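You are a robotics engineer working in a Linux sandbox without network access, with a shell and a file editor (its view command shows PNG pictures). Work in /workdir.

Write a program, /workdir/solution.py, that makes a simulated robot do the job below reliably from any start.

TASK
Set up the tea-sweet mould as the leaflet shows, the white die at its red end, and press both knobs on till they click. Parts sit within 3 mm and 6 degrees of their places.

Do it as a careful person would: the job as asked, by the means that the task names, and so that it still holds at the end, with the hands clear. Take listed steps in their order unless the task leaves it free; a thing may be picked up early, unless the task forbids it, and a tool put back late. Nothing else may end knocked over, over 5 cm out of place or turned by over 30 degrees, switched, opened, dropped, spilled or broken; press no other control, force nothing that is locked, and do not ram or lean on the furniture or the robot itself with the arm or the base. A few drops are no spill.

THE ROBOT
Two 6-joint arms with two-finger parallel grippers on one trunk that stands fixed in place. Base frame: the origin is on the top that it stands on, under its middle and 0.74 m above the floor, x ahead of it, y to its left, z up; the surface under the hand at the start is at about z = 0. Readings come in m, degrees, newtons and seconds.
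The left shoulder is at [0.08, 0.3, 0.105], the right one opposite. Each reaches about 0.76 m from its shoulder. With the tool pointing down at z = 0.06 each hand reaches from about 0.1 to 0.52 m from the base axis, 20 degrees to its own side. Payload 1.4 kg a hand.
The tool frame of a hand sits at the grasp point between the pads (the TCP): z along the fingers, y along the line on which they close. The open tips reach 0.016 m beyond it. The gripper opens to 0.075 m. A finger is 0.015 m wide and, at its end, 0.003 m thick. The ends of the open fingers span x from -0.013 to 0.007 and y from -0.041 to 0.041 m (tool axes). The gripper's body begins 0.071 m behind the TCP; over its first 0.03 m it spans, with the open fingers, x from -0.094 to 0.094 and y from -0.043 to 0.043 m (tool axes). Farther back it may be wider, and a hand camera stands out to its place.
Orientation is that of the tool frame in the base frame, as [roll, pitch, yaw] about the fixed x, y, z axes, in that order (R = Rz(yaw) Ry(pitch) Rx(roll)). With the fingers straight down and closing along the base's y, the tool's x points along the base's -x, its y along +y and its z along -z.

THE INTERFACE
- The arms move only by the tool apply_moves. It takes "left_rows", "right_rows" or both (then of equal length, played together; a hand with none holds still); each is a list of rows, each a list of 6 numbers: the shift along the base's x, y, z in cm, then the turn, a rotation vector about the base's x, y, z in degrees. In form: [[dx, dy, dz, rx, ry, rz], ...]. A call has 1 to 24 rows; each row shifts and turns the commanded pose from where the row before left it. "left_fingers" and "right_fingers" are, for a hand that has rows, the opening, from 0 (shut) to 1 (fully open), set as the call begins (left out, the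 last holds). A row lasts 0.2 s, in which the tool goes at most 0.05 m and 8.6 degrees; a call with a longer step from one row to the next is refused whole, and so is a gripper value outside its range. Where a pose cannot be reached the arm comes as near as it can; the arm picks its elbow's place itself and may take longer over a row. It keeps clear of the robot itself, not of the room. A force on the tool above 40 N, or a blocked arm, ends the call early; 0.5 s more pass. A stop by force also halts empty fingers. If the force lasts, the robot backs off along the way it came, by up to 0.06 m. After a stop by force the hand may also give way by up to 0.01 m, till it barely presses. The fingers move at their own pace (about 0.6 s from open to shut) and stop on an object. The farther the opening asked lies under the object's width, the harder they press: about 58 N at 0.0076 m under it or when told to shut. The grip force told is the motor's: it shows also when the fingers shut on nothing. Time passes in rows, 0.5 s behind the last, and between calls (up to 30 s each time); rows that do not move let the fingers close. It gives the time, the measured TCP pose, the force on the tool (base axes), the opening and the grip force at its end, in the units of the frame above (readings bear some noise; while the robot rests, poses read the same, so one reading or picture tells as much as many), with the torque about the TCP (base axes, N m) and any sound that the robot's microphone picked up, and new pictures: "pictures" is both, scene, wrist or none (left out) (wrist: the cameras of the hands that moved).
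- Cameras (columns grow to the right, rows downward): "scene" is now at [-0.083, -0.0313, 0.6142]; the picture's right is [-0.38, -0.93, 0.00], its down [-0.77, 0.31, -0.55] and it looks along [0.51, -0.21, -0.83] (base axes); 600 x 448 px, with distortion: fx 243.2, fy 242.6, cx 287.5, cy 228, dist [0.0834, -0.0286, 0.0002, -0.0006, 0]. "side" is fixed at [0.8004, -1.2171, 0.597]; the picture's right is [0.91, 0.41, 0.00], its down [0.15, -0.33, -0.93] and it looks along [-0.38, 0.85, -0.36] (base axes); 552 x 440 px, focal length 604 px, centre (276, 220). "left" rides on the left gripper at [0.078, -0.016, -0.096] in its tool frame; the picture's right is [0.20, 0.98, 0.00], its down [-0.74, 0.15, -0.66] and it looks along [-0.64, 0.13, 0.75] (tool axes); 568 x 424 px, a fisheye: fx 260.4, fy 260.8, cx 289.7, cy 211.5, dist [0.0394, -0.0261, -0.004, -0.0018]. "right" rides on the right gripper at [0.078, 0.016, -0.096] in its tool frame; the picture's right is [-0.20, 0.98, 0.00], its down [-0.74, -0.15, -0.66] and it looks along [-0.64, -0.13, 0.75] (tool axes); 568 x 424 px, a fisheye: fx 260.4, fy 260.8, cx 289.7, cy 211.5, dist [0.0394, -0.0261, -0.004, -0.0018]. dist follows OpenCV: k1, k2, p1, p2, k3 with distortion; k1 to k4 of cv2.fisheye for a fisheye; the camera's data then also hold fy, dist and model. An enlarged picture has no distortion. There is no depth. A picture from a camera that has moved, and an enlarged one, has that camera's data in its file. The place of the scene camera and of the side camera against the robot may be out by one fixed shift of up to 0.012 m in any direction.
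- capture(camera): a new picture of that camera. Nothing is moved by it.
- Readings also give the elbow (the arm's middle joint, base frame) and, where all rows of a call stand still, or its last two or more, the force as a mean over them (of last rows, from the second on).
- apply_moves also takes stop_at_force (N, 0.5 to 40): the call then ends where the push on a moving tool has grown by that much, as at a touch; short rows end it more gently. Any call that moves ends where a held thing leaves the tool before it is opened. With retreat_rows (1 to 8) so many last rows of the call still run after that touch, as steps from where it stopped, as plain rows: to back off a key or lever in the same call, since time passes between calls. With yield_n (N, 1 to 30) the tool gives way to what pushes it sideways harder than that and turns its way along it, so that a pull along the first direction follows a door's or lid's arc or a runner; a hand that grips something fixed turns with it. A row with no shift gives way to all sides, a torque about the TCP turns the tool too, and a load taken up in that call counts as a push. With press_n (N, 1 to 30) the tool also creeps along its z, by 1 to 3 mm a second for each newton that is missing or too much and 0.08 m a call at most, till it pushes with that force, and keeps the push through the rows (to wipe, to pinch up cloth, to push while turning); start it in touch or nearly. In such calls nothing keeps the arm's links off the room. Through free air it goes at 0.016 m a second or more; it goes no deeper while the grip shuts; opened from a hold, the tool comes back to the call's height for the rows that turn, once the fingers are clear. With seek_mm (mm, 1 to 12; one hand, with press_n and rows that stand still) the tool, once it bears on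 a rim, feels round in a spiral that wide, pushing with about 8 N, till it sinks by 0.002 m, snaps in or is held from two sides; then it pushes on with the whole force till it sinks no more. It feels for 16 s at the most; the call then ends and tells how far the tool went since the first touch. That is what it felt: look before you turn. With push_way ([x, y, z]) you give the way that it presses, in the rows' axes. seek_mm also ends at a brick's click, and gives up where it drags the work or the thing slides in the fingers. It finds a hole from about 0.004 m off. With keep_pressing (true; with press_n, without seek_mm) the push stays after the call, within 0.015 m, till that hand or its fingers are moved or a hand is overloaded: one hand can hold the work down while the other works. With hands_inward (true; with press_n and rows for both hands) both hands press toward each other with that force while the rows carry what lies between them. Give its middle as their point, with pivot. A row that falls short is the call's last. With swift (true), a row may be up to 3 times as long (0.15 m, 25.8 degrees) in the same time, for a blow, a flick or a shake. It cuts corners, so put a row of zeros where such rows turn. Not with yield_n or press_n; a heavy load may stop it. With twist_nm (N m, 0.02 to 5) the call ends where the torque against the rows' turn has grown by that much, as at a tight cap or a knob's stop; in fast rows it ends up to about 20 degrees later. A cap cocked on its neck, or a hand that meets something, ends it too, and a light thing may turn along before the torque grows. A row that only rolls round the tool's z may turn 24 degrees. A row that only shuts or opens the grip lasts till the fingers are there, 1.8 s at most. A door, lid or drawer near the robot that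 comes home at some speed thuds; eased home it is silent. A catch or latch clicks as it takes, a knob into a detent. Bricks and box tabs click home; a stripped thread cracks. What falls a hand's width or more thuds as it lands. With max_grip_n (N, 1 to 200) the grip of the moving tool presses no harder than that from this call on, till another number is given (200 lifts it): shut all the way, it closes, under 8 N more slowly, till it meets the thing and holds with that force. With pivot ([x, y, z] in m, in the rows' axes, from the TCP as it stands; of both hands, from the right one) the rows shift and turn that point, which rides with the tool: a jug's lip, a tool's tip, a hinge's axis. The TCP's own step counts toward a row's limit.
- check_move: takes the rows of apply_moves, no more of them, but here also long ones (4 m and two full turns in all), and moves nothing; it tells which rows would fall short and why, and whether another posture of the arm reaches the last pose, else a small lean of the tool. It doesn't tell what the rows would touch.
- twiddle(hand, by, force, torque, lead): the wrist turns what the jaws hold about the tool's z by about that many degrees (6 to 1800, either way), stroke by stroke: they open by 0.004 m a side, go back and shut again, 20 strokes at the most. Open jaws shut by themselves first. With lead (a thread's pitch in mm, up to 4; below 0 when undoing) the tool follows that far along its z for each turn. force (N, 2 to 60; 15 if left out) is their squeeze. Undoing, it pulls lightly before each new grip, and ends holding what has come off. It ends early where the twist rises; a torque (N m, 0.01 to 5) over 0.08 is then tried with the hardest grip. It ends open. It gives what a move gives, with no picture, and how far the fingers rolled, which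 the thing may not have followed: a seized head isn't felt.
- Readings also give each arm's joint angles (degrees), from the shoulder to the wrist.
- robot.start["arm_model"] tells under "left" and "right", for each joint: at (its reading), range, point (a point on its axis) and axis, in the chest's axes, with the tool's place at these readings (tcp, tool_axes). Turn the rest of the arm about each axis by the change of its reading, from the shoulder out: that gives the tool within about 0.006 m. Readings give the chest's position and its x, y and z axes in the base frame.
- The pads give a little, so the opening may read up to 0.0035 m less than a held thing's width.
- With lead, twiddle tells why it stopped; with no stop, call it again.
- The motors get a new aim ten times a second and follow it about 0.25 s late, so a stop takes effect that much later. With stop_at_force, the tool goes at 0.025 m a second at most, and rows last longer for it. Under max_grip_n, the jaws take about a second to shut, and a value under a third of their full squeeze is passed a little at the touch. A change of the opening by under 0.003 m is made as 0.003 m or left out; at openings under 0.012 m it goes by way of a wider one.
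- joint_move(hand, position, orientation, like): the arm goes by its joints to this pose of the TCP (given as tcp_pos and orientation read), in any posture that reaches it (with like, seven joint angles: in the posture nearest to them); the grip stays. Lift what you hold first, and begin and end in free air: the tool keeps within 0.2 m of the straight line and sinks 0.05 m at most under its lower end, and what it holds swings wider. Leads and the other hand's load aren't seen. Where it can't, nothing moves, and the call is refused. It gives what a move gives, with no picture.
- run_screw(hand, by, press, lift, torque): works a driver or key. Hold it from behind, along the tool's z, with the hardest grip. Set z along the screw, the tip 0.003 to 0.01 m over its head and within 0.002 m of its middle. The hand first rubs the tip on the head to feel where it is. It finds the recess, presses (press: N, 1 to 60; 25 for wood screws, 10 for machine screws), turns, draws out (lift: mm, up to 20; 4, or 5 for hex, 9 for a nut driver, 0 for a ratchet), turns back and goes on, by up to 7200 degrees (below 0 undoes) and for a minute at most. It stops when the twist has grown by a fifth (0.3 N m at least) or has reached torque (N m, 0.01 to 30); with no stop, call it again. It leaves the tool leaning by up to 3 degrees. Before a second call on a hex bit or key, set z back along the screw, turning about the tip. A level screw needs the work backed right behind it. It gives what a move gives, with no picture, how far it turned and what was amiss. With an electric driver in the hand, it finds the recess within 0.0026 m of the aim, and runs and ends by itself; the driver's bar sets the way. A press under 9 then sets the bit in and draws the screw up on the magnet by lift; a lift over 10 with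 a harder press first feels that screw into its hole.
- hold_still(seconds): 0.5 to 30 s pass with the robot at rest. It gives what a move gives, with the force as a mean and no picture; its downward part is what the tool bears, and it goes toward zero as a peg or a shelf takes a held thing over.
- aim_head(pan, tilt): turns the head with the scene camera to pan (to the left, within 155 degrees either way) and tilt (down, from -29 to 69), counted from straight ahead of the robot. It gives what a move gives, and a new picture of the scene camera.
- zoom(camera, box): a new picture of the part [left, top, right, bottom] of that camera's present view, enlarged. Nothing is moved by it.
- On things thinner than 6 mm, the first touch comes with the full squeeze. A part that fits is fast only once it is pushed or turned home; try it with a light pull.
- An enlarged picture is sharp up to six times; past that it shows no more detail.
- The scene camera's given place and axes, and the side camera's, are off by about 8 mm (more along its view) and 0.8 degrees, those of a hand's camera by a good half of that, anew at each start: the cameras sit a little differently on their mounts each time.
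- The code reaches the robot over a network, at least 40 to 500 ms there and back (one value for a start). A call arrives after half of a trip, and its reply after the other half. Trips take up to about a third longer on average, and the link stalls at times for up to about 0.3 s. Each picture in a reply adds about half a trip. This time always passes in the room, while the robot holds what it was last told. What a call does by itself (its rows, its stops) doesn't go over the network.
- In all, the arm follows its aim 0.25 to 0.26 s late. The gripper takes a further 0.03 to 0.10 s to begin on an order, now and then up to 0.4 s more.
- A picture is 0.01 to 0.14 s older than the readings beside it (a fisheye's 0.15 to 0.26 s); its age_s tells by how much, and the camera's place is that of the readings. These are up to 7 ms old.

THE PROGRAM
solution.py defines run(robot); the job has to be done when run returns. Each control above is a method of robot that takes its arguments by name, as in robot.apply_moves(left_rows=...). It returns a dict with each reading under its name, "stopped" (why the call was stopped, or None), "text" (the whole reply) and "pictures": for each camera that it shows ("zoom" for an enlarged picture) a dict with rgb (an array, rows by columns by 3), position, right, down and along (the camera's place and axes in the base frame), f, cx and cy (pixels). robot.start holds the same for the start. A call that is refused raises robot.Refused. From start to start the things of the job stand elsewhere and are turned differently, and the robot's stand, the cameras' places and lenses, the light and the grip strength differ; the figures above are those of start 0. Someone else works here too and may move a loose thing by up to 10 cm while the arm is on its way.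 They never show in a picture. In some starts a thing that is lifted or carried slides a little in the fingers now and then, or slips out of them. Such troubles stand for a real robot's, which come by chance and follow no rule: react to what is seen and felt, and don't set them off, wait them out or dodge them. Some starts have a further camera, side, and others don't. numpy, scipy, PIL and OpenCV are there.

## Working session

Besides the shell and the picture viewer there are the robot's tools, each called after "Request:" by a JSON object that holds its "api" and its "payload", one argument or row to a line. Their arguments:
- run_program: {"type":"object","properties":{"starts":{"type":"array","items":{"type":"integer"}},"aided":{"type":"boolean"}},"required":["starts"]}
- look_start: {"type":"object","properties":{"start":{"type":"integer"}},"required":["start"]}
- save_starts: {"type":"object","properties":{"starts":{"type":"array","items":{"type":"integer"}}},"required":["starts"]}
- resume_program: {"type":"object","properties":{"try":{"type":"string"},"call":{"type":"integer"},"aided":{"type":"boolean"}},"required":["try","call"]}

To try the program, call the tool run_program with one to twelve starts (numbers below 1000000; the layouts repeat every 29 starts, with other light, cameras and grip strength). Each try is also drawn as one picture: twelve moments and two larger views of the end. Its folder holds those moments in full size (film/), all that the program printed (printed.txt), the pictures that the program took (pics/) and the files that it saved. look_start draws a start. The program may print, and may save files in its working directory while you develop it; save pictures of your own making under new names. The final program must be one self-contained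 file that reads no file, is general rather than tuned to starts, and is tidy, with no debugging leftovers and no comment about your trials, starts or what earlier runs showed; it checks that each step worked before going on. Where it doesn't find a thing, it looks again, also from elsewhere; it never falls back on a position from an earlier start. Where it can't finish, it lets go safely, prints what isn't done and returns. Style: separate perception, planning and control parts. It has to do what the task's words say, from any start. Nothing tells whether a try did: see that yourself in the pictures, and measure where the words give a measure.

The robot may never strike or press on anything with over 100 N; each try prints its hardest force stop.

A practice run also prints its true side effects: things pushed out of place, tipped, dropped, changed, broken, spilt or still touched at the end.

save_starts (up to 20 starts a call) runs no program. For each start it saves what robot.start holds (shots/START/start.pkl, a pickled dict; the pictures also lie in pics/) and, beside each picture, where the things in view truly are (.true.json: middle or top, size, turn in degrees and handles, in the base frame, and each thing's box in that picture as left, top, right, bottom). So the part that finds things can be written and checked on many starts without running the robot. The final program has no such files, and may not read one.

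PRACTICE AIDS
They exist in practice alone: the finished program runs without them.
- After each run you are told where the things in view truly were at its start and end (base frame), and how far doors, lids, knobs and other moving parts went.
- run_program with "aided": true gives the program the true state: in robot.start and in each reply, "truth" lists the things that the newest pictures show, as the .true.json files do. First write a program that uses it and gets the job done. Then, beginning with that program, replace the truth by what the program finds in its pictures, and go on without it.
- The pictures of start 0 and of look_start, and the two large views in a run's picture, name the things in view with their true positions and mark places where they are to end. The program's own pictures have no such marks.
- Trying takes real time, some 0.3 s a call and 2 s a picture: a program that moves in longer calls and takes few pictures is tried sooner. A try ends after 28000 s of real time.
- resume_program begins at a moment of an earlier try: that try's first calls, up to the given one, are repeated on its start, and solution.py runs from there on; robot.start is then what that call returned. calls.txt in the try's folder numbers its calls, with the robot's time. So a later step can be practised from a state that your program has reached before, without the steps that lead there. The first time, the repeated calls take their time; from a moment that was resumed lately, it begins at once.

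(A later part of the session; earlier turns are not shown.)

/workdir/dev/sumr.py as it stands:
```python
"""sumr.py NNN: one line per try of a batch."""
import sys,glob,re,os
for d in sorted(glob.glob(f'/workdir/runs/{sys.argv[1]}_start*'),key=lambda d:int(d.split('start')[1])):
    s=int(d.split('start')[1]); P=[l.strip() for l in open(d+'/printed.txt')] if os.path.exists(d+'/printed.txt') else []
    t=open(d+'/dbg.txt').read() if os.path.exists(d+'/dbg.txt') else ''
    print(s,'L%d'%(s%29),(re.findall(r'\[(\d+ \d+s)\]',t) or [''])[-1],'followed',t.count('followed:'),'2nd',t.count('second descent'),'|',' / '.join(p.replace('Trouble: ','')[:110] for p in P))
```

View /workdir/v/m.png

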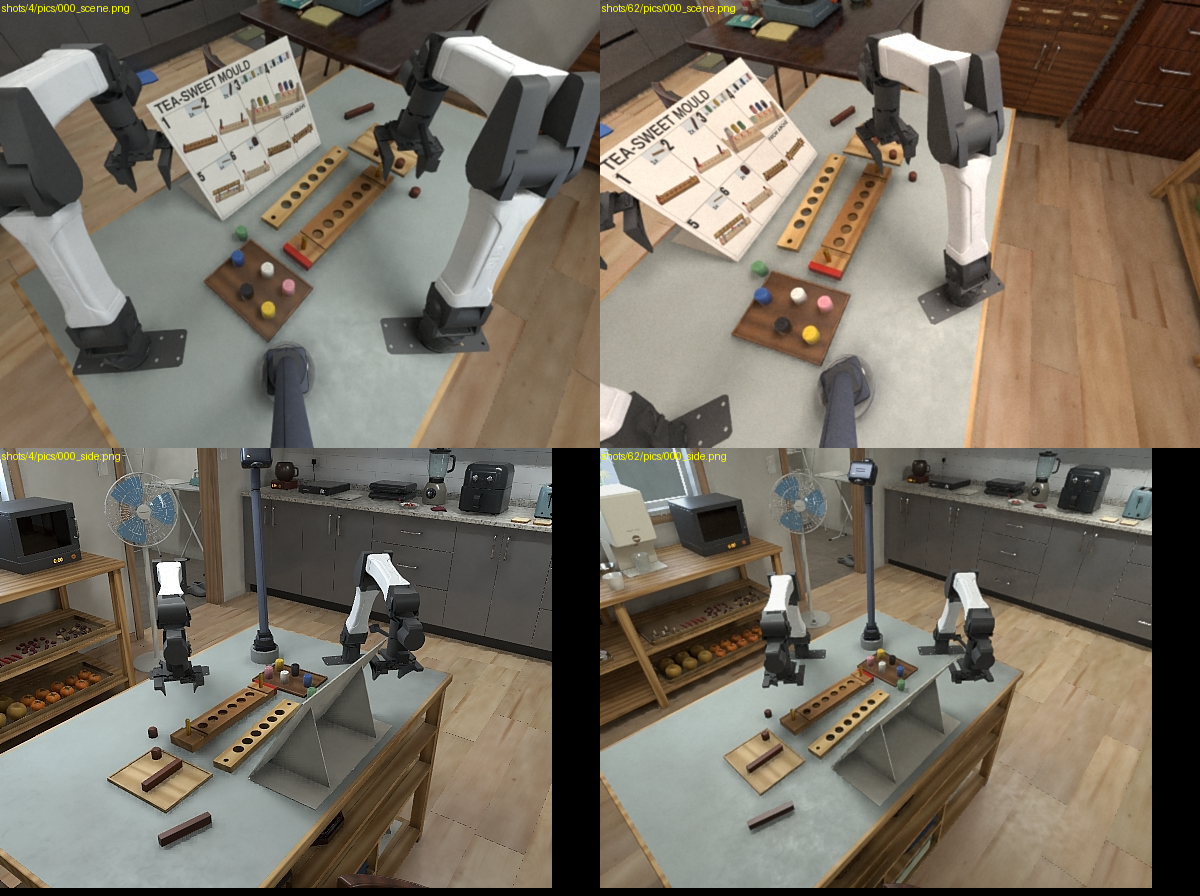

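Request:
{"api": "run_program", "payload": {
  "starts": [242,249,252,255,257,259,260,233,234,235,250,254],
  "aided": true
}}

```text
start 242: the program ran to its end; ended at 819 s after 378 calls; force stops 0; side effects: none; picture: runs/021_start242/film.png
truly, at the start (base frame, m): sweet mould base middle [0.272, -0.134, 0.038], turned -94.0 degrees; rest stick middle [0.493, -0.438, 0.011], turned 155.0 degrees; rest stick middle [0.334, -0.448, 0.018], turned 8.0 degrees; white flower die middle [0.34, 0.128, 0.027], turned -90.0 degrees; yellow flower die middle [0.278, 0.192, 0.027], turned -90.0 degrees; green flower die middle [0.51, 0.136, 0.02], turned -130.0 degrees; pink flower die middle [0.278, 0.128, 0.027], turned -90.0 degrees; blue flower die middle [0.49, 0.203, 0.02], turned -1.0 degrees; black flower die middle [0.34, 0.192, 0.027], turned -90.0 degrees; six-hole board middle [0.394, -0.129, 0.01], turned -92.0 degrees; wooden knob middle [0.176, -0.333, 0.013], turned -14.0 degrees; wooden knob middle [0.274, -0.489, 0.02], turned -82.0 degrees; die tray middle [0.34, 0.16, 0.006], turned -90.0 degrees; fittings tray middle [0.324, -0.449, 0.006], turned -82.0 degrees; tea-sweet mould leaflet middle [0.596, -0.139, 0.133], turned -98.0 degrees; short end board middle [0.305, -0.275, -0.318], turned -90.0 degrees
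truly, at the end (base frame, m): sweet mould base middle [0.272, -0.134, 0.038], turned -94.0 degrees; rest stick middle [0.264, -0.268, 0.033], turned -93.0 degrees; rest stick middle [0.281, 0.001, 0.033], turned 86.0 degrees; white flower die middle [0.279, -0.029, 0.036], turned -123.0 degrees; yellow flower die middle [0.276, -0.071, 0.036], turned -153.0 degrees; green flower die middle [0.273, -0.113, 0.036], turned -163.0 degrees; pink flower die middle [0.271, -0.154, 0.036], turned -93.0 degrees; blue flower die middle [0.269, -0.197, 0.036], turned -35.0 degrees; black flower die middle [0.266, -0.238, 0.036], turned -78.0 degrees; six-hole board middle [0.272, -0.134, 0.054], turned -94.0 degrees; wooden knob middle [0.282, 0.026, 0.078], turned -137.0 degrees; wooden knob middle [0.262, -0.293, 0.078], turned -39.0 degrees; fittings tray middle [0.324, -0.449, 0.006], turned -82.0 degrees; die tray middle [0.34, 0.16, 0.006], turned -90.0 degrees
truly, parts that move: brown mailer right inner wall turns from 90 (shut) to 0 (open) degrees: 0 at the start, 0 to 0 on the way, 0 at the end; brown mailer right outer wall turns from 90 (shut) to 0 (open) degrees: -0 at the start, -0 to -0 on the way, -0 at the end; brown mailer front wall turns from 90 (shut) to 0 (open) degrees: 0 at the start, 0 to 0 on the way, 0 at the end; brown mailer back wall turns from 90 (shut) to 0 (open) degrees: -0 at the start, -0 to -0 on the way, -0 at the end; brown mailer right front ear turns from 90 (shut) to 0 (open) degrees: -0 at the start, -0 to -0 on the way, -0 at the end
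TRUTH stick 1.6, stick 0.5, six-hole 0.0, knob 1.3, knob 1.4, white 0.4, yellow 0.4, green 0.5, pink 1.1, blue 1.4, black 1.5
The mould is set up.

start 249: the program ran to its end; ended at 830 s after 372 calls; force stops 0; side effects: none; picture: runs/021_start249/film.png
truly, at the start (base frame, m): sweet mould base middle [0.278, -0.138, 0.038], turned -82.0 degrees; rest stick middle [0.415, -0.423, 0.018], turned 4.0 degrees; rest stick middle [0.34, -0.439, 0.018], turned 4.0 degrees; white flower die middle [0.34, 0.128, 0.027], turned -90.0 degrees; yellow flower die middle [0.278, 0.192, 0.027], turned -90.0 degrees; green flower die middle [0.549, 0.158, 0.02], turned 79.0 degrees; pink flower die middle [0.278, 0.128, 0.027], turned -90.0 degrees; blue flower die middle [0.405, 0.206, 0.027], turned 85.0 degrees; black flower die middle [0.34, 0.192, 0.027], turned -90.0 degrees; six-hole board middle [0.425, -0.144, 0.01], turned -90.0 degrees; wooden knob middle [0.273, -0.412, 0.02], turned -86.0 degrees; wooden knob middle [0.277, -0.476, 0.02], turned -86.0 degrees; die tray middle [0.34, 0.16, 0.006], turned -90.0 degrees; fittings tray middle [0.33, -0.44, 0.006], turned -86.0 degrees; tea-sweet mould leaflet middle [0.576, -0.144, 0.133], turned -88.0 degrees
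truly, at the end (base frame, m): sweet mould base middle [0.278, -0.138, 0.038], turned -82.0 degrees; rest stick middle [0.298, -0.272, 0.033], turned 99.0 degrees; rest stick middle [0.259, -0.005, 0.033], turned 98.0 degrees; white flower die middle [0.263, -0.035, 0.036], turned -112.0 degrees; yellow flower die middle [0.269, -0.076, 0.036], turned -157.0 degrees; green flower die middle [0.275, -0.118, 0.036], turned 12.0 degrees; pink flower die middle [0.281, -0.159, 0.036], turned -82.0 degrees; blue flower die middle [0.287, -0.201, 0.036], turned 18.0 degrees; black flower die middle [0.293, -0.242, 0.036], turned 158.0 degrees; six-hole board middle [0.425, -0.144, 0.01], turned -90.0 degrees; wooden knob middle [0.273, -0.412, 0.02], turned -86.0 degrees; wooden knob middle [0.277, -0.476, 0.02], turned -86.0 degrees; fittings tray middle [0.33, -0.44, 0.006], turned -86.0 degrees; die tray middle [0.34, 0.16, 0.006], turned -90.0 degrees
Trouble: no hand can take the board
Trouble: no hand can take the board
Trouble: no hand can take the board
Trouble: no hand can take the board
Trouble: no hand can take the board
Trouble: no hand can take the board
Trouble: no hand can take the board
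Trouble: no hand can take the board
TRUTH stick 1.3, stick 0.7, six-hole 153.6, knob 131.9, knob 190.0, white 1.1, yellow 0.5, green 0.8, pink 0.2, blue 0.7, black 0.4
Not done: six-hole board, knob at the red end, knob at the plain end

start 252: the program ran to its end; ended at 889 s after 364 calls; force stops 0; side effects: none; picture: runs/021_start252/film.png
truly, at the start (base frame, m): sweet mould base middle [0.279, -0.139, 0.038], turned -89.0 degrees; rest stick middle [0.386, -0.435, 0.018], turned -4.0 degrees; rest stick middle [0.316, -0.446, 0.018], turned 2.0 degrees; white flower die middle [0.329, 0.133, 0.027], turned -93.0 degrees; yellow flower die middle [0.27, 0.2, 0.027], turned -93.0 degrees; green flower die middle [0.487, 0.128, 0.02], turned -138.0 degrees; pink flower die middle [0.267, 0.136, 0.027], turned -93.0 degrees; blue flower die middle [0.411, 0.159, 0.027], turned -49.0 degrees; black flower die middle [0.332, 0.197, 0.027], turned -93.0 degrees; six-hole board middle [0.401, -0.151, 0.01], turned -89.0 degrees; wooden knob middle [0.251, -0.416, 0.02], turned -88.0 degrees; wooden knob middle [0.253, -0.48, 0.02], turned -88.0 degrees; die tray middle [0.33, 0.165, 0.006], turned -93.0 degrees; fittings tray middle [0.306, -0.447, 0.006], turned -88.0 degrees; tea-sweet mould leaflet middle [0.582, -0.164, 0.133], turned -82.0 degrees
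truly, at the end (base frame, m): sweet mould base middle [0.279, -0.139, 0.038], turned -89.0 degrees; rest stick middle [0.281, -0.275, 0.033], turned 91.0 degrees; rest stick middle [0.276, -0.005, 0.033], turned 91.0 degrees; white flower die middle [0.278, -0.035, 0.036], turned -123.0 degrees; yellow flower die middle [0.278, -0.076, 0.036], turned -107.0 degrees; green flower die middle [0.278, -0.118, 0.036], turned 163.0 degrees; pink flower die middle [0.279, -0.161, 0.036], turned -92.0 degrees; blue flower die middle [0.279, -0.202, 0.036], turned -77.0 degrees; black flower die middle [0.28, -0.245, 0.036], turned -77.0 degrees; six-hole board middle [0.278, -0.14, 0.054], turned -89.0 degrees; wooden knob middle [0.277, 0.021, 0.078], turned 33.0 degrees; wooden knob middle [0.281, -0.299, 0.078], turned -43.0 degrees; fittings tray middle [0.306, -0.447, 0.006], turned -88.0 degrees
TRUTH stick 1.1, stick 1.2, six-hole 1.4, knob 0.9, knob 0.9, white 1.3, yellow 0.1, green 0.6, pink 1.1, blue 1.1, black 1.3
The mould is set up.

start 255: the program ran to its end; ended at 1076 s after 449 calls; force stops 2, the hardest at 48 N; side effects: mould board is still touched; mould knob is still touched; mould base is still touched; picture: runs/021_start255/film.png
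truly, at the start (base frame, m): sweet mould base middle [0.284, -0.191, 0.038], turned -91.0 degrees; rest stick middle [0.395, -0.498, 0.018], turned -2.0 degrees; rest stick middle [0.34, -0.496, 0.018], turned -2.0 degrees; white flower die middle [0.312, 0.073, 0.027], turned -93.0 degrees; yellow flower die middle [0.253, 0.14, 0.027], turned -93.0 degrees; green flower die middle [0.456, -0.056, 0.02], turned -93.0 degrees; pink flower die middle [0.25, 0.076, 0.027], turned -93.0 degrees; blue flower die middle [0.536, 0.104, 0.02], turned -167.0 degrees; black flower die middle [0.315, 0.137, 0.027], turned -93.0 degrees; six-hole board middle [0.389, -0.216, 0.01], turned -90.0 degrees; wooden knob middle [0.276, -0.462, 0.02], turned -92.0 degrees; wooden knob middle [0.574, -0.484, 0.013], turned 57.0 degrees; fittings tray middle [0.33, -0.496, 0.006], turned -92.0 degrees; die tray middle [0.314, 0.105, 0.006], turned -93.0 degrees
truly, at the end (base frame, m): sweet mould base middle [0.208, -0.483, 0.047], turned -125.0 degrees; rest stick middle [0.13, -0.593, 0.035], turned 55.0 degrees; rest stick middle [0.283, -0.372, 0.049], turned 55.0 degrees; white flower die middle [0.268, -0.397, 0.05], turned -100.0 degrees; yellow flower die middle [0.243, -0.432, 0.048], turned -129.0 degrees; green flower die middle [0.219, -0.466, 0.046], turned -113.0 degrees; pink flower die middle [0.195, -0.5, 0.043], turned -113.0 degrees; blue flower die middle [0.171, -0.534, 0.041], turned 134.0 degrees; black flower die middle [0.148, -0.568, 0.039], turned -114.0 degrees; six-hole board middle [0.207, -0.485, 0.063], turned -125.0 degrees; wooden knob middle [0.298, -0.354, 0.095], turned -36.0 degrees; wooden knob middle [0.135, -0.604, 0.084], turned 0.0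 degrees; fittings tray middle [0.352, -0.54, 0.006], turned -74.0 degrees
Trouble: the right arm was stopped: the pose is out of reach
Trouble: the right arm was stopped: the pose is out of reach
Trouble: the right arm was stopped: the pose is out of reach
Trouble: the right arm was stopped: stopped in row 23 (right hand): the force on the tool passed its limit at 48 N (the readings are from after the stop); the commanded pose is now the measured one
Trouble: something holds the right hand back
Trouble: something holds the right hand back
Trouble: something holds the right hand back
Trouble: something holds the right hand back
Trouble: something holds the right hand back
Trouble: something holds the right hand back
Trouble: something holds the right hand back
Trouble: the right arm was stopped: stopped in row 18 (right hand): the force on the tool passed its limit at 40 N (the readings are from after the stop); the commanded pose is now the measured one
Trouble: something holds the right hand back
Trouble: something holds the right hand back
Trouble: something holds the right hand back
Trouble: something holds the right hand back
TRUTH stick 2.2, stick 16.2, six-hole 9.3, knob 17.7, knob 22.3 tilt 52, white 14.0, yellow 12.1, green 10.1, pink 7.1, blue 5.1, black 3.2
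Not done: knob at the plain end

start 257: the program ran to its end; ended at 820 s after 369 calls; force stops 0; side effects: none; picture: runs/021_start257/film.png
truly, at the start (base frame, m): sweet mould base middle [0.281, -0.144, 0.038], turned -94.0 degrees; rest stick middle [0.405, -0.44, 0.018], turned 0.0 degrees; rest stick middle [0.35, -0.44, 0.018], turned 0.0 degrees; white flower die middle [0.34, 0.128, 0.027], turned -90.0 degrees; yellow flower die middle [0.278, 0.192, 0.027], turned -90.0 degrees; green flower die middle [0.531, 0.139, 0.02], turned 149.0 degrees; pink flower die middle [0.278, 0.128, 0.027], turned -90.0 degrees; blue flower die middle [0.479, 0.193, 0.02], turned -26.0 degrees; black flower die middle [0.34, 0.192, 0.027], turned -90.0 degrees; six-hole board middle [0.393, -0.157, 0.01], turned -85.0 degrees; wooden knob middle [0.178, -0.31, 0.013], turned 130.0 degrees; wooden knob middle [0.285, -0.472, 0.02], turned -90.0 degrees; die tray middle [0.34, 0.16, 0.006], turned -90.0 degrees; fittings tray middle [0.34, -0.44, 0.006], turned -90.0 degrees; tea-sweet mould leaflet middle [0.582, -0.156, 0.133], turned -83.0 degrees
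truly, at the end (base frame, m): sweet mould base middle [0.281, -0.144, 0.038], turned -94.0 degrees; rest stick middle [0.273, -0.279, 0.033], turned 87.0 degrees; rest stick middle [0.29, -0.009, 0.033], turned 87.0 degrees; white flower die middle [0.288, -0.04, 0.036], turned -124.0 degrees; yellow flower die middle [0.286, -0.081, 0.036], turned -154.0 degrees; green flower die middle [0.283, -0.123, 0.036], turned 85.0 degrees; pink flower die middle [0.281, -0.165, 0.036], turned -109.0 degrees; blue flower die middle [0.278, -0.208, 0.036], turned -59.0 degrees; black flower die middle [0.275, -0.249, 0.036], turned -78.0 degrees; six-hole board middle [0.281, -0.144, 0.054], turned -93.0 degrees; wooden knob middle [0.291, 0.016, 0.078], turned 157.0 degrees; wooden knob middle [0.271, -0.304, 0.078], turned -48.0 degrees; fittings tray middle [0.34, -0.44, 0.006], turned -90.0 degrees
truly, parts that move: brown mailer right front ear turns from 90 (shut) to 0 (open) degrees: -0 at the start, -0 to -0 on the way, -0 at the end; brown mailer front wall turns from 90 (shut) to 0 (open) degrees: 0 at the start, 0 to 0 on the way, 0 at the end
TRUTH stick 1.5, stick 0.5, six-hole 0.0, knob 1.3, knob 1.3, white 0.8, yellow 0.6, green 0.5, pink 1.5, blue 1.8, black 1.3
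The mould is set up.

start 259: the program ran to its end; ended at 426 s after 266 calls; force stops 0; side effects: none; picture: runs/021_start259/film.png
truly, at the start (base frame, m): sweet mould base middle [0.275, -0.144, 0.038], turned -89.0 degrees; rest stick middle [0.408, -0.446, 0.018], turned -4.0 degrees; rest stick middle [0.353, -0.443, 0.018], turned -4.0 degrees; white flower die middle [0.34, 0.128, 0.027], turned -90.0 degrees; yellow flower die middle [0.278, 0.192, 0.027], turned -90.0 degrees; green flower die middle [0.559, 0.081, 0.02], turned -53.0 degrees; pink flower die middle [0.278, 0.128, 0.027], turned -90.0 degrees; blue flower die middle [0.402, 0.192, 0.027], turned -90.0 degrees; black flower die middle [0.34, 0.192, 0.027], turned -90.0 degrees; six-hole board middle [0.39, -0.117, 0.01], turned -81.0 degrees; wooden knob middle [0.281, -0.385, 0.02], turned -68.0 degrees; wooden knob middle [0.286, -0.47, 0.02], turned -94.0 degrees; die tray middle [0.34, 0.16, 0.006], turned -90.0 degrees; fittings tray middle [0.343, -0.442, 0.006], turned -94.0 degrees; tea-sweet mould leaflet middle [0.578, -0.165, 0.133], turned -90.0 degrees; short end board middle [0.305, -0.275, -0.318], turned -90.0 degrees
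truly, at the end (base frame, m): sweet mould base middle [0.275, -0.144, 0.038], turned -89.0 degrees; rest stick middle [0.276, -0.279, 0.033], turned 91.0 degrees; rest stick middle [0.274, -0.009, 0.033], turned 90.0 degrees; white flower die middle [0.274, -0.038, 0.036], turned -120.0 degrees; yellow flower die middle [0.275, -0.081, 0.036], turned -119.0 degrees; green flower die middle [0.559, 0.081, 0.02], turned -53.0 degrees; pink flower die middle [0.278, 0.128, 0.027], turned -90.0 degrees; blue flower die middle [0.402, 0.192, 0.027], turned -90.0 degrees; black flower die middle [0.34, 0.192, 0.027], turned -90.0 degrees; six-hole board middle [0.39, -0.117, 0.01], turned -81.0 degrees; wooden knob middle [0.281, -0.385, 0.02], turned -68.0 degrees; wooden knob middle [0.286, -0.47, 0.02], turned -94.0 degrees; fittings tray middle [0.343, -0.442, 0.006], turned -94.0 degrees
truly, parts that move: brown mailer right inner wall turns from 90 (shut) to 0 (open) degrees: 0 at the start, 0 to 0 on the way, 0 at the end; brown mailer right outer wall turns from 90 (shut) to 0 (open) degrees: -0 at the start, -0 to -0 on the way, -0 at the end; brown mailer front wall turns from 90 (shut) to 0 (open) degrees: 0 at the start, 0 to 0 on the way, 0 at the end
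Trouble: no hand can take the green die
Trouble: no hand can take the green die
Trouble: no hand can take the green die
Trouble: no hand can take the green die
Trouble: no hand can take the green die
Trouble: no hand can take the green die
Trouble: no hand can take the green die
Trouble: no hand can take the green die
TRUTH stick 1.4, stick 1.4, six-hole 126.1, knob 99.4, knob 175.9, white 1.3, yellow 1.1, green 350.3, pink 293.1, blue 418.5, black 445.6
Not done: green die, pink die, blue die, black die, six-hole board, knob at the red end, knob at the plain end

start 260: the program ran to its end; ended at 757 s after 356 calls; force stops 0; side effects: none; picture: runs/021_start260/film.png
truly, at the start (base frame, m): sweet mould base middle [0.287, -0.147, 0.038], turned -90.0 degrees; rest stick middle [0.397, -0.439, 0.018], turned 5.0 degrees; rest stick middle [0.342, -0.444, 0.018], turned 5.0 degrees; white flower die middle [0.34, 0.128, 0.027], turned -90.0 degrees; yellow flower die middle [0.278, 0.192, 0.027], turned -90.0 degrees; green flower die middle [0.426, 0.065, 0.02], turned 168.0 degrees; pink flower die middle [0.278, 0.128, 0.027], turned -90.0 degrees; blue flower die middle [0.538, 0.113, 0.02], turned -153.0 degrees; black flower die middle [0.34, 0.192, 0.027], turned -90.0 degrees; six-hole board middle [0.399, -0.149, 0.01], turned -82.0 degrees; wooden knob middle [0.267, -0.392, 0.02], turned 101.0 degrees; wooden knob middle [0.28, -0.481, 0.02], turned -85.0 degrees; die tray middle [0.34, 0.16, 0.006], turned -90.0 degrees; fittings tray middle [0.332, -0.445, 0.006], turned -85.0 degrees; tea-sweet mould leaflet middle [0.591, -0.145, 0.133], turned -92.0 degrees; short end board middle [0.305, -0.275, -0.318], turned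 -90.0 degrees
truly, at the end (base frame, m): sweet mould base middle [0.287, -0.147, 0.038], turned -90.0 degrees; rest stick middle [0.288, -0.282, 0.033], turned 90.0 degrees; rest stick middle [0.287, -0.011, 0.033], turned 90.0 degrees; white flower die middle [0.287, -0.042, 0.036], turned -120.0 degrees; yellow flower die middle [0.287, -0.083, 0.036], turned -114.0 degrees; green flower die middle [0.287, -0.125, 0.036], turned 109.0 degrees; pink flower die middle [0.288, -0.168, 0.036], turned -90.0 degrees; blue flower die middle [0.287, -0.209, 0.036], turned -168.0 degrees; black flower die middle [0.288, -0.252, 0.036], turned -75.0 degrees; six-hole board middle [0.287, -0.147, 0.054], turned -90.0 degrees; wooden knob middle [0.287, 0.013, 0.078], turned -152.0 degrees; wooden knob middle [0.288, -0.307, 0.078], turned -39.0 degrees; fittings tray middle [0.332, -0.445, 0.006], turned -85.0 degrees
truly, parts that move: brown mailer right inner wall turns from 90 (shut) to 0 (open) degrees: 0 at the start, 0 to 0 on the way, 0 at the end; brown mailer right outer wall turns from 90 (shut) to 0 (open) degrees: -0 at the start, -0 to -0 on the way, -0 at the end; brown mailer right front ear turns from 90 (shut) to 0 (open) degrees: -0 at the start, -0 to -0 on the way, -0 at the end
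TRUTH stick 1.0, stick 1.0, six-hole 0.0, knob 0.5, knob 1.1, white 0.0, yellow 1.0, green 1.0, pink 1.0, blue 1.0, black 1.0
The mould is set up.

start 233: the program ran to its end; ended at 780 s after 372 calls; force stops 0; side effects: none; picture: runs/021_start233/film.png
truly, at the start (base frame, m): sweet mould base middle [0.293, -0.14, 0.038], turned -89.0 degrees; rest stick middle [0.452, -0.306, 0.011], turned 180.0 degrees; rest stick middle [0.318, -0.448, 0.018], turned 11.0 degrees; white flower die middle [0.334, 0.135, 0.027], turned -96.0 degrees; yellow flower die middle [0.279, 0.205, 0.027], turned -96.0 degrees; green flower die middle [0.486, 0.104, 0.02], turned -49.0 degrees; pink flower die middle [0.272, 0.142, 0.027], turned -96.0 degrees; blue flower die middle [0.589, 0.141, 0.02], turned 63.0 degrees; black flower die middle [0.341, 0.199, 0.027], turned -96.0 degrees; six-hole board middle [0.39, -0.14, 0.01], turned -90.0 degrees; wooden knob middle [0.248, -0.429, 0.02], turned -79.0 degrees; wooden knob middle [0.261, -0.492, 0.02], turned -79.0 degrees; die tray middle [0.337, 0.167, 0.006], turned -96.0 degrees; fittings tray middle [0.308, -0.45, 0.006], turned -79.0 degrees; tea-sweet mould leaflet middle [0.6, -0.175, 0.133], turned -97.0 degrees
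truly, at the end (base frame, m): sweet mould base middle [0.293, -0.14, 0.038], turned -89.0 degrees; rest stick middle [0.292, -0.005, 0.033], turned 90.0 degrees; rest stick middle [0.295, -0.276, 0.033], turned 91.0 degrees; white flower die middle [0.292, -0.035, 0.036], turned -129.0 degrees; yellow flower die middle [0.293, -0.077, 0.036], turned -141.0 degrees; green flower die middle [0.294, -0.119, 0.036], turned -78.0 degrees; pink flower die middle [0.294, -0.161, 0.036], turned -96.0 degrees; blue flower die middle [0.294, -0.204, 0.036], turned 19.0 degrees; black flower die middle [0.295, -0.245, 0.036], turned -81.0 degrees; six-hole board middle [0.293, -0.141, 0.054], turned -89.0 degrees; wooden knob middle [0.291, 0.02, 0.078], turned 42.0 degrees; wooden knob middle [0.295, -0.3, 0.078], turned -32.0 degrees; fittings tray middle [0.308, -0.45, 0.006], turned -79.0 degrees; die tray middle [0.337, 0.167, 0.006], turned -96.0 degrees
truly, parts that move: brown mailer right front ear turns from 90 (shut) to 0 (open) degrees: -0 at the start, -0 to -0 on the way, -0 at the end; brown mailer front wall turns from 90 (shut) to 0 (open) degrees: 0 at the start, 0 to 0 on the way, 0 at the end; brown mailer left front ear turns from 90 (shut) to 0 (open) degrees: -0 at the start, -0 to -0 on the way, -0 at the end
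TRUTH stick 1.4, stick 1.1, six-hole 1.0, knob 0.9, knob 0.9, white 0.8, yellow 1.1, green 1.4, pink 0.6, blue 1.0, black 0.2
The mould is set up.

start 234: the program ran to its end; ended at 760 s after 366 calls; force stops 0; side effects: none; picture: runs/021_start234/film.png
truly, at the start (base frame, m): sweet mould base middle [0.271, -0.15, 0.038], turned -94.0 degrees; rest stick middle [0.502, -0.469, 0.011], turned 136.0 degrees; rest stick middle [0.314, -0.449, 0.018], turned 4.0 degrees; white flower die middle [0.329, 0.136, 0.027], turned -86.0 degrees; yellow flower die middle [0.263, 0.195, 0.027], turned -86.0 degrees; green flower die middle [0.445, 0.07, 0.02], turned -103.0 degrees; pink flower die middle [0.267, 0.131, 0.027], turned -86.0 degrees; blue flower die middle [0.481, 0.151, 0.02], turned 172.0 degrees; black flower die middle [0.324, 0.2, 0.027], turned -86.0 degrees; six-hole board middle [0.406, -0.147, 0.01], turned -90.0 degrees; wooden knob middle [0.248, -0.421, 0.02], turned -86.0 degrees; wooden knob middle [0.252, -0.485, 0.02], turned -86.0 degrees; fittings tray middle [0.304, -0.45, 0.006], turned -86.0 degrees; die tray middle [0.327, 0.168, 0.006], turned -86.0 degrees
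truly, at the end (base frame, m): sweet mould base middle [0.271, -0.15, 0.038], turned -94.0 degrees; rest stick middle [0.26, -0.285, 0.033], turned -94.0 degrees; rest stick middle [0.281, -0.016, 0.033], turned 85.0 degrees; white flower die middle [0.279, -0.045, 0.036], turned -135.0 degrees; yellow flower die middle [0.275, -0.087, 0.036], turned -150.0 degrees; green flower die middle [0.272, -0.129, 0.036], turned -107.0 degrees; pink flower die middle [0.269, -0.171, 0.036], turned -90.0 degrees; blue flower die middle [0.266, -0.213, 0.036], turned 137.0 degrees; black flower die middle [0.263, -0.254, 0.036], turned -75.0 degrees; six-hole board middle [0.27, -0.151, 0.054], turned -94.0 degrees; wooden knob middle [0.283, 0.009, 0.078], turned 29.0 degrees; wooden knob middle [0.258, -0.31, 0.078], turned -46.0 degrees; fittings tray middle [0.304, -0.45, 0.006], turned -86.0 degrees; die tray middle [0.327, 0.168, 0.006], turned -86.0 degrees
TRUTH stick 1.6, stick 0.9, six-hole 1.4, knob 1.2, knob 1.9, white 0.7, yellow 0.4, green 0.5, pink 0.5, blue 0.6, black 1.0
The mould is set up.

start 235: the program ran to its end; ended at 1302 s after 598 calls; force stops 0; side effects: none; picture: runs/021_start235/film.png
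truly, at the start (base frame, m): sweet mould base middle [0.358, -0.185, 0.038], turned -44.0 degrees; rest stick middle [0.628, -0.193, 0.011], turned -136.0 degrees; rest stick middle [0.618, -0.349, 0.018], turned 42.0 degrees; white flower die middle [0.221, 0.048, 0.027], turned -45.0 degrees; yellow flower die middle [0.132, 0.049, 0.027], turned -45.0 degrees; green flower die middle [0.372, 0.056, 0.02], turned -142.0 degrees; pink flower die middle [0.177, 0.004, 0.027], turned -45.0 degrees; blue flower die middle [0.339, 0.141, 0.02], turned 132.0 degrees; black flower die middle [0.175, 0.093, 0.027], turned -45.0 degrees; six-hole board middle [0.444, -0.12, 0.01], turned -50.0 degrees; wooden knob middle [0.358, -0.487, 0.013], turned -152.0 degrees; wooden knob middle [0.591, -0.416, 0.02], turned -48.0 degrees; fittings tray middle [0.611, -0.356, 0.006], turned -48.0 degrees; tea-sweet mould leaflet middle [0.597, 0.05, 0.133], turned -43.0 degrees; die tray middle [0.198, 0.071, 0.006], turned -45.0 degrees
truly, at the end (base frame, m): sweet mould base middle [0.358, -0.185, 0.038], turned -44.0 degrees; rest stick middle [0.261, -0.091, 0.033], turned -44.0 degrees; rest stick middle [0.455, -0.28, 0.033], turned 136.0 degrees; white flower die middle [0.283, -0.112, 0.036], turned -103.0 degrees; yellow flower die middle [0.313, -0.142, 0.036], turned -118.0 degrees; green flower die middle [0.343, -0.17, 0.036], turned 159.0 degrees; pink flower die middle [0.374, -0.199, 0.036], turned -103.0 degrees; blue flower die middle [0.404, -0.229, 0.036], turned 88.0 degrees; black flower die middle [0.435, -0.258, 0.036], turned -149.0 degrees; six-hole board middle [0.358, -0.185, 0.054], turned -44.0 degrees; wooden knob middle [0.243, -0.074,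 0.078], turned -74.0 degrees; wooden knob middle [0.474, -0.296, 0.078], turned -62.0 degrees
Trouble: the fingers met something on their way to the knob
Trouble: the knob is not where it was
Trouble: the knob is not where it was
Trouble: the knob is not where it was
Trouble: no knob is to be found
TRUTH stick 0.2, stick 1.2, six-hole 0.0, knob 0.5, knob 1.0, white 0.5, yellow 0.8, green 0.4, pink 1.1, blue 0.7, black 1.5
The mould is set up.

start 250: the program ran to its end; ended at 833 s after 388 calls; force stops 0; side effects: none; picture: runs/021_start250/film.png
truly, at the start (base frame, m): sweet mould base middle [0.365, -0.161, 0.038], turned -44.0 degrees; rest stick middle [0.761, -0.271, 0.011], turned 63.0 degrees; rest stick middle [0.62, -0.36, 0.018], turned 45.0 degrees; white flower die middle [0.221, 0.048, 0.027], turned -45.0 degrees; yellow flower die middle [0.132, 0.049, 0.027], turned -45.0 degrees; green flower die middle [0.304, 0.228, 0.02], turned -143.0 degrees; pink flower die middle [0.177, 0.004, 0.027], turned -45.0 degrees; blue flower die middle [0.221, 0.16, 0.027], turned 94.0 degrees; black flower die middle [0.175, 0.093, 0.027], turned -45.0 degrees; six-hole board middle [0.453, -0.118, 0.01], turned -46.0 degrees; wooden knob middle [0.33, -0.454, 0.013], turned -49.0 degrees; wooden knob middle [0.596, -0.428, 0.02], turned -45.0 degrees; fittings tray middle [0.613, -0.367, 0.006], turned -45.0 degrees; die tray middle [0.198, 0.071, 0.006], turned -45.0 degrees; tea-sweet mould leaflet middle [0.586, 0.034, 0.133], turned -47.0 degrees
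truly, at the end (base frame, m): sweet mould base middle [0.365, -0.161, 0.038], turned -44.0 degrees; rest stick middle [0.462, -0.255, 0.033], turned 136.0 degrees; rest stick middle [0.266, -0.07, 0.033], turned 136.0 degrees; white flower die middle [0.29, -0.088, 0.036], turned -119.0 degrees; yellow flower die middle [0.32, -0.117, 0.036], turned -120.0 degrees; green flower die middle [0.349, -0.148, 0.036], turned 173.0 degrees; pink flower die middle [0.38, -0.176, 0.036], turned -119.0 degrees; blue flower die middle [0.41, -0.205, 0.036], turned 5.0 degrees; black flower die middle [0.441, -0.234, 0.036], turned -165.0 degrees; six-hole board middle [0.365, -0.162, 0.054], turned -44.0 degrees; wooden knob middle [0.25, -0.05, 0.078], turned 27.0 degrees; wooden knob middle [0.479, -0.273, 0.078], turned -27.0 degrees
TRUTH stick 0.2, stick 3.4, six-hole 1.0, knob 0.5, knob 1.5, white 0.5, yellow 0.4, green 1.8, pink 0.4, blue 0.4, black 0.5
The mould is set up.

start 254: the program ran to its end; ended at 904 s after 363 calls; force stops 0; side effects: none; picture: runs/021_start254/film.png
truly, at the start (base frame, m): sweet mould base middle [0.298, -0.122, 0.038], turned -89.0 degrees; rest stick middle [0.385, -0.436, 0.018], turned 1.0 degrees; rest stick middle [0.33, -0.437, 0.018], turned 1.0 degrees; white flower die middle [0.34, 0.128, 0.027], turned -90.0 degrees; yellow flower die middle [0.278, 0.192, 0.027], turned -90.0 degrees; green flower die middle [0.402, 0.128, 0.027], turned -90.0 degrees; pink flower die middle [0.08, 0.042, 0.02], turned 81.0 degrees; blue flower die middle [0.402, 0.192, 0.027], turned -90.0 degrees; black flower die middle [0.34, 0.192, 0.027], turned -90.0 degrees; six-hole board middle [0.413,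 -0.119, 0.01], turned -91.0 degrees; wooden knob middle [0.245, -0.386, 0.02], turned 150.0 degrees; wooden knob middle [0.265, -0.47, 0.02], turned -89.0 degrees; fittings tray middle [0.32, -0.437, 0.006], turned -89.0 degrees; die tray middle [0.34, 0.16, 0.006], turned -90.0 degrees
truly, at the end (base frame, m): sweet mould base middle [0.298, -0.122, 0.038], turned -89.0 degrees; rest stick middle [0.301, -0.258, 0.033], turned 91.0 degrees; rest stick middle [0.297, 0.013, 0.033], turned 91.0 degrees; white flower die middle [0.296, -0.017, 0.036], turned -135.0 degrees; yellow flower die middle [0.297, -0.06, 0.036], turned -135.0 degrees; green flower die middle [0.298, -0.102, 0.036], turned -104.0 degrees; pink flower die middle [0.299, -0.143, 0.036], turned 21.0 degrees; blue flower die middle [0.299, -0.185, 0.036], turned -135.0 degrees; black flower die middle [0.3, -0.227, 0.036], turned -60.0 degrees; six-hole board middle [0.298, -0.123, 0.054], turned -89.0 degrees; wooden knob middle [0.295, 0.038, 0.078], turned -90.0 degrees; wooden knob middle [0.301, -0.282, 0.078], turned -44.0 degrees; fittings tray middle [0.32, -0.436, 0.006], turned -89.0 degrees
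TRUTH stick 1.2, stick 1.4, six-hole 1.0, knob 0.5, knob 0.5, white 0.2, yellow 1.0, green 1.1, pink 0.6, blue 0.1, black 0.2
The mould is set up.
```

```bash
cd /workdir && python dev/sumr.py 021 | cut -c1-200; grep -n "knob\|MISHAP\|reply\|press\|followed\|lowered" runs/021_start255/dbg.txt | sed -n '/plan knob/,$p' | cut -c1-330 | head -70
```

```text
233 L1 369 775s followed 0 2nd 2 | TRUTH stick 1.4, stick 1.1, six-hole 1.0, knob 0.9, knob 0.9, white 0.8, yellow 1.1, green 1.4, pink 0.6, blue / The mould is set up.
234 L2 363 755s followed 0 2nd 1 | TRUTH stick 1.6, stick 0.9, six-hole 1.4, knob 1.2, knob 1.9, white 0.7, yellow 0.4, green 0.5, pink 0.5, blue / The mould is set up.
235 L3 595 1296s followed 0 2nd 6 | the fingers met something on their way to the knob / the knob is not where it was / the knob is not where it was / the knob is not where it was / no knob is to be f
242 L10 375 814s followed 1 2nd 2 | TRUTH stick 1.6, stick 0.5, six-hole 0.0, knob 1.3, knob 1.4, white 0.4, yellow 0.4, green 0.5, pink 1.1, blue / The mould is set up.
249 L17 368 819s followed 0 2nd 0 | no hand can take the board / no hand can take the board / no hand can take the board / no hand can take the board / no hand can take the board / no hand can take th
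250 L18 385 826s followed 1 2nd 2 | TRUTH stick 0.2, stick 3.4, six-hole 1.0, knob 0.5, knob 1.5, white 0.5, yellow 0.4, green 1.8, pink 0.4, blue / The mould is set up.
252 L20 361 883s followed 0 2nd 0 | TRUTH stick 1.1, stick 1.2, six-hole 1.4, knob 0.9, knob 0.9, white 1.3, yellow 0.1, green 0.6, pink 1.1, blue / The mould is set up.
254 L22 360 898s followed 1 2nd 2 | TRUTH stick 1.2, stick 1.4, six-hole 1.0, knob 0.5, knob 0.5, white 0.2, yellow 1.0, green 1.1, pink 0.6, blue / The mould is set up.
255 L23 448 1075s followed 0 2nd 2 | the right arm was stopped: the pose is out of reach / the right arm was stopped: the pose is out of reach / the right arm was stopped: the pose is out of reach / t
257 L25 366 814s followed 0 2nd 1 | TRUTH stick 1.5, stick 0.5, six-hole 0.0, knob 1.3, knob 1.3, white 0.8, yellow 0.6, green 0.5, pink 1.5, blue / The mould is set up.
259 L27 262 418s followed 0 2nd 0 | no hand can take the green die / no hand can take the green die / no hand can take the green die / no hand can take the green die / no hand can take the green die /
260 L28 353 752s followed 0 2nd 1 | TRUTH stick 1.0, stick 1.0, six-hole 0.0, knob 0.5, knob 1.1, white 0.0, yellow 1.0, green 1.0, pink 1.0, blue / The mould is set up.
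193:[297 669s] plan knob: right 1.55 [-39.36   1.93 123.78  41.61  90.6    4.05] tilt 10.0 0.0 [-1.74  0.    9.47] False None
194:[302 679s] end knob: 0.33 True 1
195:[302 679s] look knob: 0.88 [ 267.5  -463.02   19.76] [ 2.21 -0.91  0.09] 1.0
196:[302 679s] plan knob: right 0.96 [-39.22   2.41 123.26  41.65  90.63   4.19] tilt 10.0 0.0 [-1.74  0.    9.47] False None
199:[307 692s] end knob: 0.37 True 1
200:[307 692s] look knob: 0.9 [ 268.01 -462.67   19.73] [ 0.51  0.36 -0.03] 1.0
202:[314 709s] inspect knob: (135, 143) [-0.2  -0.46 -0.36 -0.14 -0.53  0.05] (322, 386) [-0.68 -0.23 -0.57 -0.26  0.01  0.16]
205:[318 719s] inspect knob: (127, 143) [ 0.11 -0.11  0.03 -0.13 -0.35  0.04] (266, 314) [ 0.59  0.74 -0.12  0.11  0.07 -0.15]
208:[321 725s] inspect knob: (133, 143) [ 0.05  0.02 -0.09 -0.04 -0.11  0.03] (270, 312) [-0.23  0.04  0.31  0.01 -0.03  0.02]
210:[322 730s] lowered: 3.0 [ 0.9   0.06  4.74  0.04 -0.49 -0.21] [-0.5, -0.1, -1.0]
211:[323 734s] lowered: -3.0 [ 0.77 -0.    0.9   0.05 -0.68 -0.01] [-0.2, 0.6, 1.4]
212:[324 737s] reply: None ['heard: snap'] ['heard', 'truth']
213:[324 737s] press: 18 [-0.4, -0.4, 14.4] snap [ 0.58  0.18  3.01 -0.09  0.2   0.  ]
215:[328 746s] plan knob: right 2.78 [-20.57  56.18  44.39  56.23  87.49  -6.73] tilt 20.0 0.0 [-3.42  0.    9.93] False None
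216:[333 755s] end knob: 0.54 True 1
217:[333 755s] look knob: 0.93 [ 572.34 -485.49   13.41] [ 7.5  -3.32  0.49] 1.0
218:[333 755s] plan knob: right 3.1 [-20.96  45.24  66.59  34.93  86.45  -6.71] tilt 30.0 0.0 [-5.    0.    9.86] False None
220:[337 764s] end knob: 0.77 True 1
221:[337 764s] look knob: 0.91 [ 566.47 -482.67   12.75] [-5.87  2.81 -0.67] 1.0
222:[337 764s] plan knob: right 2.19 [-20.89  43.58  69.65  33.54  86.48  -6.65] tilt 30.0 0.0 [-5.    0.    9.86] False None
225:[341 775s] end knob: 0.74 True 1
226:[341 775s] look knob: 0.91 [ 566.46 -483.09   12.56] [-0.01 -0.42 -0.19] 1.0
229:[348 794s] inspect knob: (136, 142) [-0.13 -0.48  0.06  0.11  0.27 -0.04] (537, 586) [ 0.47  0.03  0.5  -0.25 -0.05  0.16]
231:[351 800s] inspect knob: (137, 143) [ 0.04 -0.01  0.07  0.02 -0.19 -0.02] (501, 564) [ 0.04  0.33 -0.29  0.04 -0.03 -0.08]
233:[352 805s] lowered: 3.0 [ 0.12 -0.8   2.57  0.09  0.07 -0.08] [0.5, 0.4, -0.5]
234:[353 808s] lowered: -3.0 [ 0.83 -0.83  1.43 -0.29 -0.64 -0.06] [-0.8, 1.2, 3.2]
235:[354 812s] press: 18 [1.8, -1.2, 15.1] None [ 5.32  0.46  1.52 -0.05  1.3   0.26]
236:[356 816s] reply: None ["right hand out of reach, approached as far as the arm can: row 8 (row 8: the arm would meet the robot's body; short by 0.007 m and 2.0 degrees)", 'heard: snap'] ['right hand out of reach, approached as far as the arm can', 'heard', 'truth']
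237:[356 816s] MISHAP: Mishap('the right arm was stopped: the pose is out of reach')
238:[359 823s] reply: None ["right hand out of reach, approached as far as the arm can: row 2 (row 2: the arm would meet the robot's body; short by 0.009 m and 2.0 degrees)"] ['right hand out of reach, approached as far as the arm can', 'truth']
239:[359 823s] MISHAP: Mishap('the right arm was stopped: the pose is out of reach')
240:[362 830s] reply: None ["right hand out of reach, approached as far as the arm can: row 2 (row 2: the arm would meet the robot's body; short by 0.006 m and 1.0 degrees)"] ['right hand out of reach, approached as far as the arm can', 'truth']
241:[362 830s] MISHAP: Mishap('the right arm was stopped: the pose is out of reach')
242:[365 841s] reply: stopped in row 23 (right hand): the force on the tool passed its limit at 48 N (the readings are from after the stop); the commanded pose is now the measured one ['stops so far: 1, the hardest at 48 N', 'stopped in row 23 (right hand): the force on the tool passed its limit at 48 N (the readings are from af
243:[365 841s] MISHAP: Mishap('the right arm was stopped: stopped in row 23 (right hand): the force on the tool passed its limit at 48 N (the readings are from after the stop); the commanded pose is now the measured one')
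244:[366 842s] reply: None ['stops so far: 1, the hardest at 48 N'] ['stops so far', 'truth']
245:[367 846s] reply: None ['stops so far: 1, the hardest at 48 N'] ['stops so far', 'truth']
246:[368 850s] reply: None ['stops so far: 1, the hardest at 48 N'] ['stops so far', 'truth']
247:[369 852s] reply: None ['stops so far: 1, the hardest at 48 N'] ['stops so far', 'truth']
248:[370 854s] reply: None ['stops so far: 1, the hardest at 48 N'] ['stops so far', 'truth']
249:[371 859s] reply: None ['stops so far: 1, the hardest at 48 N'] ['stops so far', 'truth']
250:[372 861s] reply: None ['stops so far: 1, the hardest at 48 N'] ['stops so far', 'truth']
252:[372 861s] MISHAP: Mishap('something holds the right hand back')
253:[373 862s] reply: None ['stops so far: 1, the hardest at 48 N'] ['stops so far', 'truth']
254:[374 866s] reply: None ['stops so far: 1, the hardest at 48 N'] ['stops so far', 'truth']
255:[375 870s] reply: None ['stops so far: 1, the hardest at 48 N'] ['stops so far', 'truth']
256:[376 871s] reply: None ['stops so far: 1, the hardest at 48 N'] ['stops so far', 'truth']
257:[377 874s] reply: None ['stops so far: 1, the hardest at 48 N'] ['stops so far', 'truth']
258:[378 879s] reply: None ['stops so far: 1, the hardest at 48 N'] ['stops so far', 'truth']
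259:[379 881s] reply: None ['stops so far: 1, the hardest at 48 N'] ['stops so far', 'truth']
261:[379 881s] MISHAP: Mishap('something holds the right hand back')
262:[380 882s] reply: None ['stops so far: 1, the hardest at 48 N'] ['stops so far', 'truth']
263:[381 886s] reply: None ['stops so far: 1, the hardest at 48 N'] ['stops so far', 'truth']
264:[382 890s] reply: None ['heard: pop', 'stops so far: 1, the hardest at 48 N'] ['heard', 'stops so far', 'truth']
265:[383 891s] reply: None ['stops so far: 1, the hardest at 48 N'] ['stops so far', 'truth']
266:[384 894s] reply: None ['stops so far: 1, the hardest at 48 N'] ['stops so far', 'truth']
267:[385 899s] reply: None ['stops so far: 1, the hardest at 48 N'] ['stops so far', 'truth']
268:[386 901s] reply: None ['stops so far: 1, the hardest at 48 N'] ['stops so far', 'truth']
270:[386 901s] MISHAP: Mishap('something holds the right hand back')
271:[387 902s] reply: None ['stops so far: 1, the hardest at 48 N'] ['stops so far', 'truth']
272:[388 906s] reply: None ['stops so far: 1, the hardest at 48 N'] ['stops so far', 'truth']
273:[389 910s] reply: None ['stops so far: 1, the hardest at 48 N'] ['stops so far', 'truth']
274:[390 911s] reply: None ['stops so far: 1, the hardest at 48 N'] ['stops so far', 'truth']
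275:[391 914s] reply: None ['stops so far: 1, the hardest at 48 N'] ['stops so far', 'truth']
276:[392 919s] reply: None ['stops so far: 1, the hardest at 48 N'] ['stops so far', 'truth']
277:[393 921s] reply: None ['stops so far: 1, the hardest at 48 N'] ['stops so far', 'truth']
279:[393 921s] MISHAP: Mishap('something holds the right hand back')
280:[394 922s] reply: None ['stops so far: 1, the hardest at 48 N'] ['stops so far', 'truth']
281:[395 926s] reply: None ['stops so far: 1, the hardest at 48 N'] ['stops so far', 'truth']
282:[396 930s] reply: None ['stops so far: 1, the hardest at 48 N'] ['stops so far', 'truth']
```

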